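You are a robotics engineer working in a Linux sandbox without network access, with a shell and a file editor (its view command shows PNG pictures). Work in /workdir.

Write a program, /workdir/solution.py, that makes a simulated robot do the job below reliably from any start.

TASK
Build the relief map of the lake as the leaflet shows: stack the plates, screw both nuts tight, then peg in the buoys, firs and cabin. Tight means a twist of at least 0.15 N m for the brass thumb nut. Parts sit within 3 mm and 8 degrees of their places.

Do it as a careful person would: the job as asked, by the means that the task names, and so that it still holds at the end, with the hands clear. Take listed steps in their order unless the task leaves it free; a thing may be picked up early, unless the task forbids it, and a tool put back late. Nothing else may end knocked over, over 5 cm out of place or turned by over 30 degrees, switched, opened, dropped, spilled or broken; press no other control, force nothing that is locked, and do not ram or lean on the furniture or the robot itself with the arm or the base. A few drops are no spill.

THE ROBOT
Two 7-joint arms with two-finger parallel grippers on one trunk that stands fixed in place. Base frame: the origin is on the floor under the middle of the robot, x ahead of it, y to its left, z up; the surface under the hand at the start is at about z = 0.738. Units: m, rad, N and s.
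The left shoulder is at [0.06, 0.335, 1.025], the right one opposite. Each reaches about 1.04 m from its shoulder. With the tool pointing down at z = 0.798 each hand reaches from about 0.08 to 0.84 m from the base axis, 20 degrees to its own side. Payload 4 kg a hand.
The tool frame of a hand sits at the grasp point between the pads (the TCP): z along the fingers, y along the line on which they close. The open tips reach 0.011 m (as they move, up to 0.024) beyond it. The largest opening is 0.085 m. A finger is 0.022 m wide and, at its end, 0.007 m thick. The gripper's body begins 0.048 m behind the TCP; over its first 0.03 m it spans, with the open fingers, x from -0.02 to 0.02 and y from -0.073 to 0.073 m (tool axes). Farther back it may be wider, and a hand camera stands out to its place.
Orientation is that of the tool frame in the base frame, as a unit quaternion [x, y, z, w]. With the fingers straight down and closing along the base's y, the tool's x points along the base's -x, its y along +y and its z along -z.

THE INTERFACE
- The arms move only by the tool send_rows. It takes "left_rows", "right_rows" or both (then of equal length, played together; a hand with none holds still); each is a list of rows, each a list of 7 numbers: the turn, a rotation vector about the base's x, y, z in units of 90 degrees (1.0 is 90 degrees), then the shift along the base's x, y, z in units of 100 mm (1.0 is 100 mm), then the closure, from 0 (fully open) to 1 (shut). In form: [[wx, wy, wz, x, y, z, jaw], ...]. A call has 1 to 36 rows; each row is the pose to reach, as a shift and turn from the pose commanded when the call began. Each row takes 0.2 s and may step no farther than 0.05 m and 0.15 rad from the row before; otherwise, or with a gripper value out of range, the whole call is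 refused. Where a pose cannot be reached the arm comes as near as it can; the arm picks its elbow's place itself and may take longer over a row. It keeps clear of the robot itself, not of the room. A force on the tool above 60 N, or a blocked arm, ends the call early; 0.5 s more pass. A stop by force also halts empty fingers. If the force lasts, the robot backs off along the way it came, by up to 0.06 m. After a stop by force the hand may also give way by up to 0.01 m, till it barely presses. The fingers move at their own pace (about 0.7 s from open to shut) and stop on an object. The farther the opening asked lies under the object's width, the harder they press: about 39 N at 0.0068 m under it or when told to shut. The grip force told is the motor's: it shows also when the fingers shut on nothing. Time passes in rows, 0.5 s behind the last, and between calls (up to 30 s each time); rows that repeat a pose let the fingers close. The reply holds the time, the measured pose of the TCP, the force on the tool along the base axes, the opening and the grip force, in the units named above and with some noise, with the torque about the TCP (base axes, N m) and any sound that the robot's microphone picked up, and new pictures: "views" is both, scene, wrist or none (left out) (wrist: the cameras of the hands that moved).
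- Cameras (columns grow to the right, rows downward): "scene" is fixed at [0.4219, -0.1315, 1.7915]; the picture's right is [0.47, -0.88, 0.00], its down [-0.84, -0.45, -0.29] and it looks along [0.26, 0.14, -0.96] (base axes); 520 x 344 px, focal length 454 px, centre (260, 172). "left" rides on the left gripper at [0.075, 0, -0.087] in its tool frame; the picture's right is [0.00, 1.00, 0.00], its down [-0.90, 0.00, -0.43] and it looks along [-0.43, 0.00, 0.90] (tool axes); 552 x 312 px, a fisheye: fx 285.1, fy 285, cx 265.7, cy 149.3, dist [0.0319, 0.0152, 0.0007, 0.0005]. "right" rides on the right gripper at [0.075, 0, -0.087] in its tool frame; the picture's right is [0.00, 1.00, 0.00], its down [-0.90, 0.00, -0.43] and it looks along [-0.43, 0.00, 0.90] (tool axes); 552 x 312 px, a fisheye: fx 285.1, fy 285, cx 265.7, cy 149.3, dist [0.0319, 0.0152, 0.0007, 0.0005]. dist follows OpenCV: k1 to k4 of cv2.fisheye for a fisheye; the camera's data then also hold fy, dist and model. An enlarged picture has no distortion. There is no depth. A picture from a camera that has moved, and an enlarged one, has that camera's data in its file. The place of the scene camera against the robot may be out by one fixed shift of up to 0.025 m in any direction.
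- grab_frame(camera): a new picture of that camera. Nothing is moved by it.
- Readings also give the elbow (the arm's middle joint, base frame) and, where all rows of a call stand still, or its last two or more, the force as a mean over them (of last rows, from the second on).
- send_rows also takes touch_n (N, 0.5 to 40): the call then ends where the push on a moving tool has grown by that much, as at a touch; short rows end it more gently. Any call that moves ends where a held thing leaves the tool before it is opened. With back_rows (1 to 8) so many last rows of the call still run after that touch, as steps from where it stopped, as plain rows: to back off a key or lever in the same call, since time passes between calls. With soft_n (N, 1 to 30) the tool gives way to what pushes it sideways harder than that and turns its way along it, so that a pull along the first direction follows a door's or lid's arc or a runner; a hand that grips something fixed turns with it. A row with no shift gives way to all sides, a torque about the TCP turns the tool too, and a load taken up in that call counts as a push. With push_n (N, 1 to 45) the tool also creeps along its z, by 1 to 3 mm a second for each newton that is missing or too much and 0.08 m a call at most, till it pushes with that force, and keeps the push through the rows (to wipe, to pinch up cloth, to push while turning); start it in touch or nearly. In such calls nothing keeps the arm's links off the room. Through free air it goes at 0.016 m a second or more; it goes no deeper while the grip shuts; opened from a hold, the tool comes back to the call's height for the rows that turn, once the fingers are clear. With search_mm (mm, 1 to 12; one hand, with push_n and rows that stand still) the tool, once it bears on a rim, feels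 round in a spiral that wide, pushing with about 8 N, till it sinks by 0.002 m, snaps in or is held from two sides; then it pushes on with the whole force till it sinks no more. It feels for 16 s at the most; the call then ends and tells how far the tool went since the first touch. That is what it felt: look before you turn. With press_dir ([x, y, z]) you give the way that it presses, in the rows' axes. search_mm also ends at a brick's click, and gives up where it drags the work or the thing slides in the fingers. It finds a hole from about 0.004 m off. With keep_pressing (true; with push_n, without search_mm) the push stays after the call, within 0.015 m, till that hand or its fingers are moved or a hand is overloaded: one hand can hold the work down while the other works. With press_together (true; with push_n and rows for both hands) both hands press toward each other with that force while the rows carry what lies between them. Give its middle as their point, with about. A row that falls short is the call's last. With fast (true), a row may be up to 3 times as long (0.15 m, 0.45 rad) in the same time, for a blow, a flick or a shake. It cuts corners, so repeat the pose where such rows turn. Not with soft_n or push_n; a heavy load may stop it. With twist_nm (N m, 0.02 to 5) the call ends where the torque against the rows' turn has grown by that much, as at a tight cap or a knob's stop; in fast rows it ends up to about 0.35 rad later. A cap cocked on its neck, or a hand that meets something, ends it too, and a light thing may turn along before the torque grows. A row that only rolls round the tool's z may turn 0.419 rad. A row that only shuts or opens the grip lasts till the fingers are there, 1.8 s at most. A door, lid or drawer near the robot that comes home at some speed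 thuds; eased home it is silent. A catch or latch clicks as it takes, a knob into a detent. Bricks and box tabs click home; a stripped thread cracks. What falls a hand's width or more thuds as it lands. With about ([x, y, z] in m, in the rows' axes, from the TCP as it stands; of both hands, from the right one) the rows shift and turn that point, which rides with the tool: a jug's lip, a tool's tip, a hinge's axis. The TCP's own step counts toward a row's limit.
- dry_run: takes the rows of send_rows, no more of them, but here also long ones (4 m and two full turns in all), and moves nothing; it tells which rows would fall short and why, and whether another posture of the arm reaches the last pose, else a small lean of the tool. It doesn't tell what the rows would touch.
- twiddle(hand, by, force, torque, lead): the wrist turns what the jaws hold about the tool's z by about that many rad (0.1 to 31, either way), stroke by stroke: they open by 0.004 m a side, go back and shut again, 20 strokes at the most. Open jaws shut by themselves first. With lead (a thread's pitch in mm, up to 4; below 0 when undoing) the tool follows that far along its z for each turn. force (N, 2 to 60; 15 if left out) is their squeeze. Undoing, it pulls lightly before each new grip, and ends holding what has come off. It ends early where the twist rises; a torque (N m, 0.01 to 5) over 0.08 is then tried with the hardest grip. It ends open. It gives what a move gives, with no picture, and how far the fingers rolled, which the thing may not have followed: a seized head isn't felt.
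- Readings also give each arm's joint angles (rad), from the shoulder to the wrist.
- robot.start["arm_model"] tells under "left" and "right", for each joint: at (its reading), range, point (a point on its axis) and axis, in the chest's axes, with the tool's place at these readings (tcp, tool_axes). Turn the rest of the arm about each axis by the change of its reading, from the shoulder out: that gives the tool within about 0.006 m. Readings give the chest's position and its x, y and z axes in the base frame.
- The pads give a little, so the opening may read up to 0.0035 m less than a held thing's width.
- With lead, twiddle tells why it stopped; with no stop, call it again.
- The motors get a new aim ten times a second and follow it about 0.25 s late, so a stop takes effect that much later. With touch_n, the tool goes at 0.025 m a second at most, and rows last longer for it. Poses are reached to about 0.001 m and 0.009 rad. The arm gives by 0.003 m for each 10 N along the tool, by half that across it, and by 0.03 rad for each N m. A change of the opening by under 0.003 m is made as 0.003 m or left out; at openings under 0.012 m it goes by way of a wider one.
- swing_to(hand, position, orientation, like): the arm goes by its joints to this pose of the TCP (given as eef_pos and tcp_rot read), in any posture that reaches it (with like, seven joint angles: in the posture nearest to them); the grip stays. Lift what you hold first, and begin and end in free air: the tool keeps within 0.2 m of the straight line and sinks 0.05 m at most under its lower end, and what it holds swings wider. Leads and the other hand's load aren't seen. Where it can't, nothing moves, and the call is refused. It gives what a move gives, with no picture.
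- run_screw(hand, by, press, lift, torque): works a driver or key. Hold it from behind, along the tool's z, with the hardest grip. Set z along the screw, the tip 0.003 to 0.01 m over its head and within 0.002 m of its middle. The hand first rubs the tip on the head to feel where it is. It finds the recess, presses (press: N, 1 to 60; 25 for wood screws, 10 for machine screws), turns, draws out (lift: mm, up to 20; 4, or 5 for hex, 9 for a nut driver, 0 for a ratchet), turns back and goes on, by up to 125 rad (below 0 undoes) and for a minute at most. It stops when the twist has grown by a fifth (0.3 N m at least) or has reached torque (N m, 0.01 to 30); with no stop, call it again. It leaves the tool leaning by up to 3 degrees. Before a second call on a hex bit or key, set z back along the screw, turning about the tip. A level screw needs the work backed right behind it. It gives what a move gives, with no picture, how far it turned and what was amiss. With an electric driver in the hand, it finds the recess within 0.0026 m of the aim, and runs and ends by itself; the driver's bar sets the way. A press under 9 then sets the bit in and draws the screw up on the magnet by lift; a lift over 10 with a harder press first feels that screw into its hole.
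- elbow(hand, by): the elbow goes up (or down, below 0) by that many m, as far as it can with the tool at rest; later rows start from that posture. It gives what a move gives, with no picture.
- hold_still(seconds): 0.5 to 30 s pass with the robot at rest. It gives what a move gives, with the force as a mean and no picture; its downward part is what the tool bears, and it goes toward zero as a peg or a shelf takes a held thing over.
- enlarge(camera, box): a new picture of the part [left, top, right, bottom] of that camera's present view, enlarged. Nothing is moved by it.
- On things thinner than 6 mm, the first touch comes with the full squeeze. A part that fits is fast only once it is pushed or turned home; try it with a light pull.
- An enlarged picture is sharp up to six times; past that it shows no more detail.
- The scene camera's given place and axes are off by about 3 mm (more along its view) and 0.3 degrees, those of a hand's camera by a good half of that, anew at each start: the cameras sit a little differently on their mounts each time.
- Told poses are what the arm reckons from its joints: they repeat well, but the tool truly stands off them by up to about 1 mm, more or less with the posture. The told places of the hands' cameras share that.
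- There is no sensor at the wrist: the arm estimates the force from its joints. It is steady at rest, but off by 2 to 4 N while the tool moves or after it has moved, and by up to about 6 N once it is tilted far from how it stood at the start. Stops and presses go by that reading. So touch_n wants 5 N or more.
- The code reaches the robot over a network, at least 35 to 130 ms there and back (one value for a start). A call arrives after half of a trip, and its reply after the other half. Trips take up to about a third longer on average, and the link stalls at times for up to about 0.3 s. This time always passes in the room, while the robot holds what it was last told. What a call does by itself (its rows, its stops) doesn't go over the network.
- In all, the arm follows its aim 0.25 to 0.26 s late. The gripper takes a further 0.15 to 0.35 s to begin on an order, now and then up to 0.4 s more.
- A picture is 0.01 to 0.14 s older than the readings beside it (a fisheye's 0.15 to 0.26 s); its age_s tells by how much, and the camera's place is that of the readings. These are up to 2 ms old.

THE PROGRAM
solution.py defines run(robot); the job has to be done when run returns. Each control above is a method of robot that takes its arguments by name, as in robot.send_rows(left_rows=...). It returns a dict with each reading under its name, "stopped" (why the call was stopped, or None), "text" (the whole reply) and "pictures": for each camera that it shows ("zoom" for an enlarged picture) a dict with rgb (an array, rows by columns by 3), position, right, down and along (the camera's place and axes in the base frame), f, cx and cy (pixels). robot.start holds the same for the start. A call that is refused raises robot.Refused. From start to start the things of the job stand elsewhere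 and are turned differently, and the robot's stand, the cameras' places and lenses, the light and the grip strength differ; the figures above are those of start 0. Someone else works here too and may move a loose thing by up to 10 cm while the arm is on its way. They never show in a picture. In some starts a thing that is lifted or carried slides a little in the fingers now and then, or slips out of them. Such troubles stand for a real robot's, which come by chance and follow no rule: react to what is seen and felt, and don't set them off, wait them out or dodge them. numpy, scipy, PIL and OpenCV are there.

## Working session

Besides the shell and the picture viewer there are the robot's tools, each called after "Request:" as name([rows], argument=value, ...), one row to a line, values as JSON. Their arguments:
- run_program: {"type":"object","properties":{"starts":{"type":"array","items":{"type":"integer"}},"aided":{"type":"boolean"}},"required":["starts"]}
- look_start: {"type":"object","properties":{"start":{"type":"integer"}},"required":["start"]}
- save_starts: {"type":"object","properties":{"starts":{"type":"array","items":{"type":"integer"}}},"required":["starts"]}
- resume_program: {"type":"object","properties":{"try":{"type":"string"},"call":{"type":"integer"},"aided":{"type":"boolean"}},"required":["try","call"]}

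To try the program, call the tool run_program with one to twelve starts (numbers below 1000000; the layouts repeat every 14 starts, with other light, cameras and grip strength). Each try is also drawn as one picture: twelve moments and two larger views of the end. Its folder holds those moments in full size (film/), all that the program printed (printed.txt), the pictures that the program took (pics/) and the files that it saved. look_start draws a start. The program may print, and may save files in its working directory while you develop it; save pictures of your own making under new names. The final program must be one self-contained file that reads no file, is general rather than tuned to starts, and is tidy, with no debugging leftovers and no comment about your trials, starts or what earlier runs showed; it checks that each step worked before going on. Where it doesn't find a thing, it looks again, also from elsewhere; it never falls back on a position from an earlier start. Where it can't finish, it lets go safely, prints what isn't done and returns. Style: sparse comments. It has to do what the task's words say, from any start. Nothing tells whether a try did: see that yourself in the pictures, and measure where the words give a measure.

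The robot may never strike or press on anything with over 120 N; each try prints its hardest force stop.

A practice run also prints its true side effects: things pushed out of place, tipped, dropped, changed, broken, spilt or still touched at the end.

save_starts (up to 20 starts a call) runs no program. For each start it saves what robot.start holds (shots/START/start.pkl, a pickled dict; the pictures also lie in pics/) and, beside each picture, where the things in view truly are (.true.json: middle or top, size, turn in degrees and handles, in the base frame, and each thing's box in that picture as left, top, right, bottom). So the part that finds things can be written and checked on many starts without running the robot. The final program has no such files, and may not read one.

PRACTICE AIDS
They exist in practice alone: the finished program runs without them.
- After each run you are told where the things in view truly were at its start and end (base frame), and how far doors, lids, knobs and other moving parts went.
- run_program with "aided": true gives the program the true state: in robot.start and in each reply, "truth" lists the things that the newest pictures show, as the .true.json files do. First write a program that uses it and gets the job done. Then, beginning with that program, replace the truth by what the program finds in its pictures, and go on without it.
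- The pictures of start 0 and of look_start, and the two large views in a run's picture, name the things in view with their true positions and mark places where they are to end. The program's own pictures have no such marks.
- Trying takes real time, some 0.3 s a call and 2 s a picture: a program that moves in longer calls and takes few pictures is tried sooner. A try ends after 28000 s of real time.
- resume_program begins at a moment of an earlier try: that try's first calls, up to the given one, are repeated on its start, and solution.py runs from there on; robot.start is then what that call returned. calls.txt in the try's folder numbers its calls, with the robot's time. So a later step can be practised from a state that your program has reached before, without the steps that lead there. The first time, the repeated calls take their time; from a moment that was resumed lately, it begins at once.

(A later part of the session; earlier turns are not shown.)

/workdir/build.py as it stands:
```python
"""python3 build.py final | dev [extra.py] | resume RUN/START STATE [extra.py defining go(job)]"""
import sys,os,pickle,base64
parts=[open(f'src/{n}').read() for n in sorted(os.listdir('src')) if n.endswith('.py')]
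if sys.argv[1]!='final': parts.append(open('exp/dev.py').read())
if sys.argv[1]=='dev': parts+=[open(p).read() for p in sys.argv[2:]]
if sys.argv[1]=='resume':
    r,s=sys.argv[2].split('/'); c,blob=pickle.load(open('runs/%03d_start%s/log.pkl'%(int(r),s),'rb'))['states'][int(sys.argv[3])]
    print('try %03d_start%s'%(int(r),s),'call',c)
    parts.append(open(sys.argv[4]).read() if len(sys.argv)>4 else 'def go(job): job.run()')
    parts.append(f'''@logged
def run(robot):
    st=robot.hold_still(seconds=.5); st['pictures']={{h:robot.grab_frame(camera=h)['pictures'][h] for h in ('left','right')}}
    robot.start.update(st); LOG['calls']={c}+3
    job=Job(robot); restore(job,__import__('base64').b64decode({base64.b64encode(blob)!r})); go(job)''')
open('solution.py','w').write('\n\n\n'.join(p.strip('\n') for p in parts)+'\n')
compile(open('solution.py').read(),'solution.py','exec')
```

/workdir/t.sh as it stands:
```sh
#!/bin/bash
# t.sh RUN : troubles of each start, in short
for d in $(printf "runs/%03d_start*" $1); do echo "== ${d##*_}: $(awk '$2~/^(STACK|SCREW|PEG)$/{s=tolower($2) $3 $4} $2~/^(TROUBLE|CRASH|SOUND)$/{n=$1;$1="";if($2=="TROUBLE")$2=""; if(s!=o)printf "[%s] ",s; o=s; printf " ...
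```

```bash
cd /workdir && ls && wc -l src/*.py
```

```text
build.py
exp
n.sh
pics
runs
shots
solution.py
src
start0
t.sh
tmp
  108 src/a_head.py
  155 src/b_kit.py
  232 src/c_vision.py
  391 src/d_world.py
  203 src/e_arm.py
  334 src/f_plan.py
  530 src/g_job.py
 1953 total
```

```bash
cd /workdir && ./t.sh 25 2>&1 | cut -c1-220 | head -120
```

```text
== start43: #819 rack board is not where it was; 
== start44: #732 ejected; 
== start48: #37 right hand did not arrive: stopped in row 8 (right hand): held thing left tool; commanded po; #578 ejected; #628 right hand did not arrive: stopped in row 19 (right hand): held thing left tool; commanded 
== start52: #266 ejected; #288 there is no good grip on white buoy; #310"; #332 there is no good grip on fir; #712 ejected; 
== start53: #790 rack board is not where it was; #1014 ejected; 
== start58: #306 ejected; 
```

```bash
cd /workdir && python3 build.py dev && cat src/g_job.py
```

```text
LAST_TURN = 5.5


def words(kind):
    return kind + (" plate" if kind in PLATES else " buoy" if kind in BUOYS else "")


def hole_target(board, kind, holes):
    """A part in one of these holes, or near enough to drop the rest of the way."""
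    top = THICKNESS[board.kind]
    options = [(T, short ** 2 / 2) for hole in holes for short in ((0,) if board.kind == "rack" else (0, 1, 2.2))
               for T in twins(kind, pose((hole[0] * MM, hole[1] * MM, top - PIN + short * MM)))]
    return Target(board, *map(np.array, zip(*options)), entry=top)


class Job:
    def __init__(self, robot):
        readings = dict(robot.start)
        self.robot = robot
        self.arms = [Arm(robot, side, readings) for side in ("left", "right")]
        self.world = World(table=0.738)
        self.calibrated, self.tight = set(), set()
        self.setbacks, self.wound = Counter(), Counter()
        self.random = np.random.default_rng(0)

    def planner(self, thing=None, ignored=()):
        return Planner(self.world, self.arms, thing, ignored)

    # Moving and looking

    def rise(self, arm, path):
        safe = self.planner(arm.load and arm.load.thing).safe_height(arm, [arm.aim] + path)
        if arm.aim[2, 3] < safe - 5 * MM:
            arm.lift(safe - arm.aim[2, 3])
        return safe

    def travel(self, arm, goal, above=0.0):
        """Rises, and crosses over to stand at least so far above the goal."""
        safe = self.rise(arm, arm.route(goal))
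        goal = arm.drawn_in(shifted(goal, max(safe - goal[2, 3], above) * UP))
        try:
            arm.glide(arm.route(goal))
        except Trouble:
            if arm.readings["stopped"]:
                raise
            arm.lift(0.1)
            arm.swing(arm.aim)
            arm.move(goal)

    def park(self, arm):
        rest = pose((0.47, 0.46 * arm.sign, 1.03), tool_axes(0))
        if not close_to(arm.aim, rest, 0.01, 3 * DEG):
            self.travel(arm, rest)
            if abs(arm.joints - arm.postures(rest[None])).max() > 1.2:
                arm.swing(rest)

    def engage(self, arm):
        for other in self.arms:
            if other is not arm:
                self.park(other)

    def sweep(self, arm, side):
        """Pictures of one half of the table."""
        pictures = []
        arm.set_opening(FULL_OPENING, wait=False)
        for ahead, lean in ((0.56, 10), (0.75, 20), (0.45, -5)):
            station = pose((ahead, side * arm.sign, 1.07), tool_axes(0, lean * DEG))
            if arm in self.calibrated:
                self.travel(arm, station)
            else:
                arm.swing(station)
                arm.move(station)
                arm.calibrate()
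                self.calibrated.add(arm)
            pictures += [arm.picture(-0.88, 0.06, -0.3), arm.picture(-0.06, 0.88, -0.3)]
        views = [arm.view(picture) for picture in pictures]
        self.park(arm)
        return views

    def survey(self):
        """Finds everything, from further viewpoints if need be; gives what stays unseen."""
        views = []
        for side in (0.27, 0.14, 0.5):
            for arm in sorted(self.arms, key=lambda arm: arm.sign * arm.pose[1, 3]):
                views += self.sweep(arm, side)
            lost = self.world.update(views)
            if not lost:
                break
        return lost

    def look_twice(self, arm, tool, point, radius):
        """Views from either side, above a tool pose."""
        views = []
        for side in (0.03, -0.03):
            self.travel(arm, shifted(tool, side * tool[:3, 1] * [1, 1, 0]), 0.05)
            views.append(arm.look(point, radius))
        return views

    def inspect(self, arm, tool, thing):
        self.engage(arm)
        arm.set_opening(FULL_OPENING, wait=False)
        if thing.kind in PLATES:
            self.world.refine_board(thing, self.look_twice(arm, tool, thing.centre, 0.13))
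        else:
            self.world.refine_part(thing, self.look_twice(arm, tool, thing.centre, 0.05))
        above = np.vstack(thing.bulk)[:, 2].min() - self.world.table
        if abs(above) < 3.5 * MM:
            self.world.table += above / 2

    # Choosing

    def rack_holes(self, thing):
        rack = self.world.boards.get("rack")
        if rack is None or thing.kind not in PEGS:
            return []
        heights = cv2.dilate(self.world.heights(without=[thing]), disc(15))
        return [hole for hole in RACK_HOLES
                if self.world.grid.read(heights, apply(rack.pose, np.r_[hole, 0] * MM)) < rack.pose[2, 3] + 0.018]

    def table_poses(self, thing, rest, count):
        turns = [rot(z=degrees * DEG) @ rest for degrees in range(0, 360, 15)]
        return self.random.permutation(self.planner(thing).free_poses(turns))[:count]

    def parkings(self, part):
        """Anywhere that a part stands upright and out of the way; a peg stands safest in the rack."""
        holes = self.rack_holes(part)
        table = Target(None, self.table_poses(part, np.eye(3), 400), 2.0 * bool(holes))
        return [hole_target(self.world.boards["rack"], part.kind, holes), table] if holes else [table]

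    def stations(self, thing):
        """Places where a thing can be put down, the way up that it is, to be gripped anew."""
        holes = self.rack_holes(thing) if thing.upright else []
        poses = self.table_poses(thing, np.eye(3) if thing.upright else thing.pose[:3, :3], 200)
        return ([hole_target(self.world.boards["rack"], thing.kind, [hole]) for hole in holes]
                + [Target(None, twins(thing.kind, T), 2.0 * bool(holes)) for T in poses])

    def plan(self, thing, targets, ignored=()):
        planner = self.planner(thing, ignored)
        plan = planner.transfer(targets)
        if plan is None or plan.cost > 3.5:
            return planner.detour(targets, self.stations(thing), plan.cost - 0.3 if plan else np.inf) or plan
        return plan

    def make_room(self, thing, targets, waiting):
        """Gives a plan, after clearing away the parts that would spoil it."""
        plan = self.plan(thing, targets)
        if plan is None or plan.cost > 3:
            others = [part for part in self.world.loose if part not in (thing, *waiting)]
            ideal = self.plan(thing, targets, others)
            if ideal and (plan is None or (ideal.cost < plan.cost - 1.2 and not self.failures % 2)):
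                for part in self.planner(thing).blockers(ideal, others):
                    self.clear_away(part, (thing, *waiting))
                plan = self.plan(thing, targets)
        return plan

    # Taking and putting

    def take(self, thing, plan):
        arm, grip, tool = plan.arm, plan.grip, plan.source
        self.engage(arm)
        arm.set_opening(grip.width + SLACK, wait=False)
        self.travel(arm, tool, 0.04)
        arm.move(tool, 0.005, touch_n=12)
        view = arm.look(thing.centre, SHAPES[thing.kind].radius + 0.012)
        seen, quality = self.fit_near_hand(thing.kind, thing.pose, view, 0.05 * DEG)
        if quality < 0.4 or not close_to(seen, thing.pose, 3 * MM, 6 * DEG):
            raise Trouble(f"the {words(thing.kind)} has moved")
        if thing.kind not in PLATES:
            sideways = tool[:3, 1] * ((apply(seen, SHAPES[thing.kind].centre) - tool[:3, 3]) @ tool[:3, 1])
            if np.linalg.norm(sideways) > 0.5 * MM:
                arm.move(shifted(tool, sideways))
        hold = inverse(arm.pose) @ seen @ inverse(thing.pose) @ tool @ grip.hold
        arm.set_opening(0)
        if abs(arm.opening - grip.width) > 4.5 * MM:
            raise Trouble(f"the fingers missed the {words(thing.kind)}")
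        if thing.kind not in PLATES:
            hold[1, 3] = 0
        arm.load = Grip(hold, arm.opening, thing=thing)

    @staticmethod
    def fit_near_hand(kind, guess, view, swivel, doubt=1):
        """One view tells little about a small part's distance, so that is kept."""
        if kind in PLATES:
            return fit(SHAPES[kind], guess, [view], 5 * MM * doubt, np.repeat([3 * MM, 3 * DEG], 3) * doubt)
        ray, across = apply(guess, SHAPES[kind].centre) - view.eye, view.tool[:3, 1]
        ray /= np.linalg.norm(ray)
        spread = [2 * MM * doubt, MM, 0.05 * MM, 0.3 * DEG, swivel * doubt, 0.3 * DEG]
        return fit(SHAPES[kind], guess, [view], 3 * MM * doubt, spread, np.c_[np.cross(across, ray), across, ray])

    def check_hold(self, arm):
        """Sees how the load sits in the fingers; tells whether it has stayed as it was."""
        load, thing = arm.load, arm.load.thing
        thing.pose = arm.pose @ load.hold
        view = arm.look(thing.centre, SHAPES[thing.kind].radius + 0.012).behind(self.world.rings(thing.kind))
        swivel, quality = (0.1 if thing.kind == "nut" else 2) * DEG, 0
        for doubt in (1, 3):
            if quality < 0.8:
                seen, agreeing = self.fit_near_hand(thing.kind, view.tool @ load.hold, view, swivel, doubt)
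                if agreeing > quality + 0.15:
                    thing.pose, quality = seen, agreeing
        if quality < 0.35 or arm.opening < load.width - 4 * MM:
            raise Trouble(f"the {words(thing.kind)} has slipped")
        before, load.hold = load.hold, inverse(view.tool) @ thing.pose
        return close_to(before, load.hold, *((1.2 * MM, DEG) if thing.kind in PLATES else (1.5 * MM, 4 * DEG)))

    def haul(self, plate):
        arm, tool, _ = self.planner(plate).haul()
        self.inspect(arm, tool, plate)
        arm, tool, way = Planner(self.world, [arm], plate).haul()
        arm.set_opening(0, wait=False)
        self.travel(arm, tool, 0.04)
        arm.move(tool, 0.005, touch_n=12)
        arm.move(shifted(tool, way), 0.005, touch_n=15)
        self.rise(arm, [])
        raise Trouble(f"the {words(plate.kind)} had to be drawn nearer")

    def fetch(self, thing, targets, waiting=()):
        """Takes a thing up so that it can go to one of the targets, by way of other places if need be."""
        for _ in range(4):
            plan = self.make_room(thing, targets, waiting)
            if plan is None:
                break
            if thing.kind in PLATES and plan.target.board:
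                self.measure_seat(plan)
            self.inspect(plan.arm, plan.source, thing)
            plan = Planner(self.world, [plan.arm], thing).transfer([plan.target], limit=plan.cost + 1.5)
            if plan is None:
                continue
            self.take(thing, plan)
            if plan.target in targets:
                return plan
            self.put(plan)
        if thing.kind in PLATES:
            self.haul(thing)
        raise Trouble(f"there is no good grip on the {words(thing.kind)}")

    def measure_seat(self, plan):
        arm, load, goal = plan.arm, plan.arm.load, plan.goal
        self.engage(arm)
        if not load:
            arm.set_opening(FULL_OPENING, wait=False)
        views = self.look_twice(arm, goal @ inverse((load or plan.grip).hold), goal[:3, 3], 0.12)
        self.world.refine_board(plan.target.board, views, load.bulk if load else [])

    def bring(self, plan):
        """Carries the load over its place and takes a close look at both; a plate hides its place."""
        arm, load = plan.arm, plan.arm.load
        if plan.target.board and load.thing.kind not in PLATES:
            self.measure_seat(plan)
        else:
            self.travel(arm, plan.goal @ inverse(load.hold))
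        if not self.check_hold(arm):
            plan.choice = self.planner(load.thing).placing(arm, plan.target)
            if plan.choice is None:
                raise Trouble(f"the {words(load.thing.kind)} has slid too far")

    def hover(self, arm, place):
        """Brings the load to a pose and sees that it is there."""
        if arm.aim[2, 3] > (place @ inverse(arm.load.hold))[2, 3] + 8 * MM:
            self.travel(arm, place @ inverse(arm.load.hold), 0.01)
        for _ in range(3):
            arm.move(place @ inverse(arm.load.hold), 0.005, touch_n=12)
            if self.check_hold(arm):
                break

    def enter(self, plan, depth):
        """Lowers the load about so far into its seat, feeling round the place seen; gives the seated tool pose."""
        arm, target, load = plan.arm, plan.target, plan.arm.load
        rim = target.entry - target.poses[plan.choice, 2, 3]
        for offset in ((0, 0), (0, 0), (-1.3, 0), (1.3, 0), (0, 1.2), (0, -1.2), (-2.6, 0), (2.6, 0)):
            goal = shifted(plan.goal, rot(z=heading_of(plan.goal @ inverse(load.hold)))[:, :2] @ offset * MM)
            self.hover(arm, shifted(goal, (rim + 4 * MM) * UP))
            high, low = arm.aim, shifted(goal, max(rim - depth, 0) * UP)
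            if load.thing.kind in PLATES:
                entered = self.thread(arm, low)
            else:
                short = arm.press(low @ inverse(load.hold), 1.2 * MM, 10)
                entered = short < (4 if target.turning else 1.5) * MM and self.check_hold(arm)
            if entered:
                return goal @ inverse(load.hold)
            arm.move(high)
            self.check_hold(arm)
        raise Trouble(f"the {words(load.thing.kind)} does not go in")

    def thread(self, arm, low):
        """Lowers a plate down both posts, easing it over the step where stud meets post; tells whether it got there."""
        load, holes = arm.load, at_height(POSTS, 0) * MM
        for reach in (0.8 * MM, 1.1 * MM, 1.4 * MM, None):
            arm.press(low @ inverse(load.hold), 1.2 * MM, 9)
            self.check_hold(arm)
            short = np.max((apply(load.thing.pose, holes) - apply(low, holes))[:, 2])
            if reach is None or not 2.5 * MM < short < 8.5 * MM:
                return short <= 2.5 * MM
            level = shifted(low, short * UP) @ inverse(load.hold)
            arm.follow(line(arm.aim, level))
            arm.follow([shifted(turned(level, rot(z=6 * reach * np.sin(7 * phase)), low[:3, 3]),
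                                rot(z=phase) @ [reach * np.sin(5 * phase), 0, -0.7 * MM * phase])
                        for phase in np.linspace(0, np.pi, 36)], touch_n=14)

    def lay_down(self, arm, tool, doubt):
        self.travel(arm, tool)
        arm.move(shifted(tool, doubt * UP), 0.005, touch_n=12)
        arm.press(shifted(tool, -MM * UP), MM, 6)

    def release(self, arm):
        load = arm.load
        load.thing.pose = arm.pose @ load.hold
        arm.set_opening(load.width + RELEASE)
        arm.load = None
        arm.move(shifted(arm.aim, 0.05 * UP), 0.012)

    def put(self, plan):
        """A peg is pressed home before it is let go, as it may bounce out of its hole."""
        arm, target, thing = plan.arm, plan.target, plan.arm.load.thing
        self.bring(plan)
        if not target.board:
            self.lay_down(arm, plan.goal @ inverse(arm.load.hold), 4 * MM)
            return self.release(arm)
        tool = self.enter(plan, (12 if thing.kind in PLATES else 5.5) * MM)
        rest = (target.poses[0] - target.poses[plan.choice])[2, 3] * UP
        if thing.kind in PLATES:
            arm.press(tool, 3 * MM, 12)
        else:
            arm.press(shifted(tool, rest - MM * UP), MM, 7)
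        self.release(arm)
        thing.pose = shifted(plan.goal, rest)

    # The steps

    def clear_away(self, part, waiting=()):
        self.put(self.fetch(part, self.parkings(part), waiting))

    def in_the_way(self, plate):
        """The loose parts that lie on a plate or the base, or stand by them."""
        grid = self.world.grid
        image = np.zeros(grid.shape, np.float32)
        for solid in plate.bulk + self.world.boards["base"].bulk:
            grid.cover(image, solid)
        under, near = cv2.erode(image, disc(2)), cv2.dilate(image, disc(5))
        return [part for part in self.world.loose if grid.read(near if part.upright else under, np.vstack(part.bulk)).any()]

    def stack(self, name):
        world, base, plate = self.world, self.world.boards.get("base"), self.world.boards.get(name)
        if base is None or plate is None:
            raise Trouble(f"the base or the {words(name)} is not to be seen")
        for part in self.in_the_way(plate):
            self.clear_away(part)
        if apart(plate.pose, base.pose)[0] < 0.18 and plate.pose[2, 3] > world.table + 4 * MM:
            self.put(self.fetch(plate, [Target(None, self.table_poses(plate, np.eye(3), 400))]))
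        target = Target(base, inverse(base.pose) @ world.next_seat[None], entry=POST_TOP)
        plan = self.fetch(plate, [target])
        self.put(plan)
        self.inspect(plan.arm, shifted(plan.arm.aim, -0.05 * UP), plate)
        if not close_to(plate.pose, world.next_seat, 4 * MM, 2.5 * DEG):
            raise Trouble(f"the {words(plate.kind)} does not lie flat on the stack")
        world.add_to_stack(plate)

    def handiest(self, kind, target):
        def cost(part):
            plan = self.planner(part).transfer([target])
            return -1 if target.holds(part, 4 * MM) else plan.cost if plan else 100 + self.random.random()

        parts = [part for part in self.world.loose if part.kind == kind]
        if not parts:
            raise Trouble(f"no {words(kind)} is to be seen")
        part = min(parts, key=cost)
        if not part.upright:
            self.clear_away(part)
        return part

    def look_at_seat(self, arm, tool, part):
        """Measures the stack, and a part that should be on it; tells whether the part is there."""
        self.engage(arm)
        arm.set_opening(FULL_OPENING, wait=False)
        views = self.look_twice(arm, tool, part.centre, 0.07)
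        self.world.refine_board(self.world.top, views)
        return self.world.refine_seated(part, views)

    def peg(self, place):
        kind, plate, hole = place
        target = hole_target(self.world.boards[plate], kind, [hole])
        part = self.handiest(kind, target)
        if not target.holds(part, 4 * MM):
            plan = self.fetch(part, [target])
            self.put(plan)
            if not self.look_at_seat(plan.arm, shifted(plan.arm.aim, -0.05 * UP), part) or not target.holds(part):
                raise Trouble(f"the {words(kind)} does not sit in its hole")
        self.world.fix(place, part)

    def start_nut(self, post, target):
        nut = self.handiest("nut", target)
        plan = self.fetch(nut, [target])
        arm = plan.arm
        self.bring(plan)
        tool = self.enter(plan, 3 * MM)
        stroke = self.planner(nut).stroke(arm, arm.aim, plan.goal[:3, 3], back=False)
        arm.follow(stroke, twist_nm=0.35)
        self.wound[post] = apart(stroke[0], arm.aim)[1]
        self.release(arm)
        if not self.look_at_seat(arm, tool, nut) or np.linalg.norm((nut.pose - plan.goal)[:2, 3]) > 2 * MM:
            raise Trouble("the nut is not on its post")
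        self.world.fix(post, nut)

    def thread_left(self, post):
        """About how far the nut has yet to be turned."""
        return max(2 * np.pi * THREAD / PITCH - self.wound[post], 0)

    def find_nut(self, plan, post):
        """Looks at a nut on its post; gives the point on the plate under it."""
        nut = self.world.fitted[post]
        nut.pose[2, 3] = plan.goal[2, 3] + self.thread_left(post) * PITCH / (2 * np.pi)
        if not self.look_at_seat(plan.arm, plan.goal @ inverse(plan.grip.hold), nut):
            raise Trouble("the nut is not to be seen on its post")
        return np.r_[nut.pose[:2, 3], plan.goal[2, 3]]

    def reach_nut(self, arm, tool):
        arm.set_opening(NUT + SLACK, wait=False)
        self.travel(arm, tool, 0.04)
        arm.move(tool, 0.005, touch_n=12)

    @staticmethod
    def turn_nut(arm, stroke, twist):
        """One stroke with the hardest grip, and back with open fingers; gives the angle and the grip's force."""
        arm.set_opening(0)
        if abs(arm.opening - NUT) > 3 * MM:
            raise Trouble("the fingers missed the nut")
        arm.follow(stroke, twist_nm=twist)
        angle, squeeze = apart(stroke[0], arm.aim)[1], arm.squeeze
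        arm.set_opening(NUT + SLACK)
        arm.glide(stroke[np.argmin([apart(T, arm.aim)[1] for T in stroke])::-1])
        return angle, squeeze

    def run_down(self, plan, post):
        """Winds the nut down in long strokes, up to its last turn."""
        arm, foot = plan.arm, self.find_nut(plan, post)
        tool = pose(foot, plan.goal[:3, :3]) @ inverse(plan.grip.hold)
        stroke = self.planner(self.world.fitted[post]).stroke(arm, tool, foot)
        self.reach_nut(arm, stroke[0])
        for _ in range(50):
            if self.thread_left(post) > LAST_TURN:
                self.wound[post] += self.turn_nut(arm, stroke, 0.35)[0]
        arm.lift(0.03)

    def tighten(self, plan, post):
        """Short rolls, lest the stack turn along, until the nut withstands the twist; tells whether it does."""
        arm, foot = plan.arm, self.find_nut(plan, post)
        tool = self.planner(self.world.fitted[post]).rolling_grip(arm, heading_of(plan.goal @ inverse(plan.grip.hold)), foot)
        self.reach_nut(arm, tool)
        proofs = 0
        for _ in range(25):
            _, squeeze = self.turn_nut(arm, [turned(tool, rot(z=-0.04 * step), foot) for step in range(6)], 0.25)
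            arm.move(tool @ pose(R=rot(z=-0.25)))
            proofs = proofs + 1 if arm.roll(0.5, max(TIGHT, 0.0055 * squeeze)) else 0
            arm.move(tool)
            if proofs == 3:
                break
        arm.lift(0.03)
        self.wound[post] += LAST_TURN
        return proofs == 3

    def screw(self, post):
        target = Target(self.world.boards["base"], twins("nut", pose(np.r_[post, 44] * MM)), entry=POST_TOP, turning=True)
        if post not in self.world.fitted:
            self.start_nut(post, target)
        plan = self.planner(self.world.fitted[post]).transfer([target])
        if plan is None:
            raise Trouble("there is no way to turn the nut")
        if self.thread_left(post) > LAST_TURN:
            self.run_down(plan, post)
        tight = self.tighten(plan, post)
        self.find_nut(plan, post)
        if not (tight and target.holds(self.world.fitted[post])):
            raise Trouble("the nut is not tight")
        self.tight.add(post)

    # The whole job

    def steps_left(self):
        world = self.world
        return ([(f"stacking the {name} plate", self.stack, name) for name in PLATES if name not in world.stack]
                + [("tightening a nut", self.screw, post) for post in POSTS if post not in self.tight]
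                + [(f"pegging a {words(place[0])} into the {place[1]} plate", self.peg, place)
                   for place in PLACES if place not in world.fitted])

    @property
    def failures(self):
        """How often the present step has gone wrong."""
        return self.setbacks[len(self.steps_left())]

    def recover(self):
        """Empties both hands and takes them clear."""
        for arm in self.arms:
            if arm.load and arm.opening > arm.load.width - 4 * MM:
                self.lay_down(arm, self.planner(arm.load.thing).refuge(arm), 0.02 if self.failures < 3 else 0.06)
                self.release(arm)
            arm.load = None
            arm.set_opening(arm.opening + RELEASE)
            self.rise(arm, [])

    def give_up(self):
        """Lowers whatever is still held until it rests, and lets go of it."""
        for arm in self.arms:
            with suppress(Trouble):
                if arm.load:
                    arm.press(shifted(arm.aim, (self.world.table - arm.aim[2, 3]) * UP), 2 * MM, 7)
                    self.release(arm)

    def run(self):
        for _ in range(30):
            try:
                self.recover()
                self.survey()
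                if not self.steps_left() or self.failures > 5:
                    break
                for _, step, what in self.steps_left():
                    for arm in self.arms:
                        arm.whim = self.random.uniform(0, 0.7) if self.failures > 1 else 0.0
                    step(what)
            except Exception as trouble:
                print("Looking again, as", trouble)
                self.setbacks[len(self.steps_left())] += 1
                if self.failures > 8:
                    break
        self.give_up()


def run(robot):
    job = Job(robot)
    job.run()
    print("Not done: " + ", ".join(text for text, _, _ in job.steps_left()) if job.steps_left() else "The map is built.")
```

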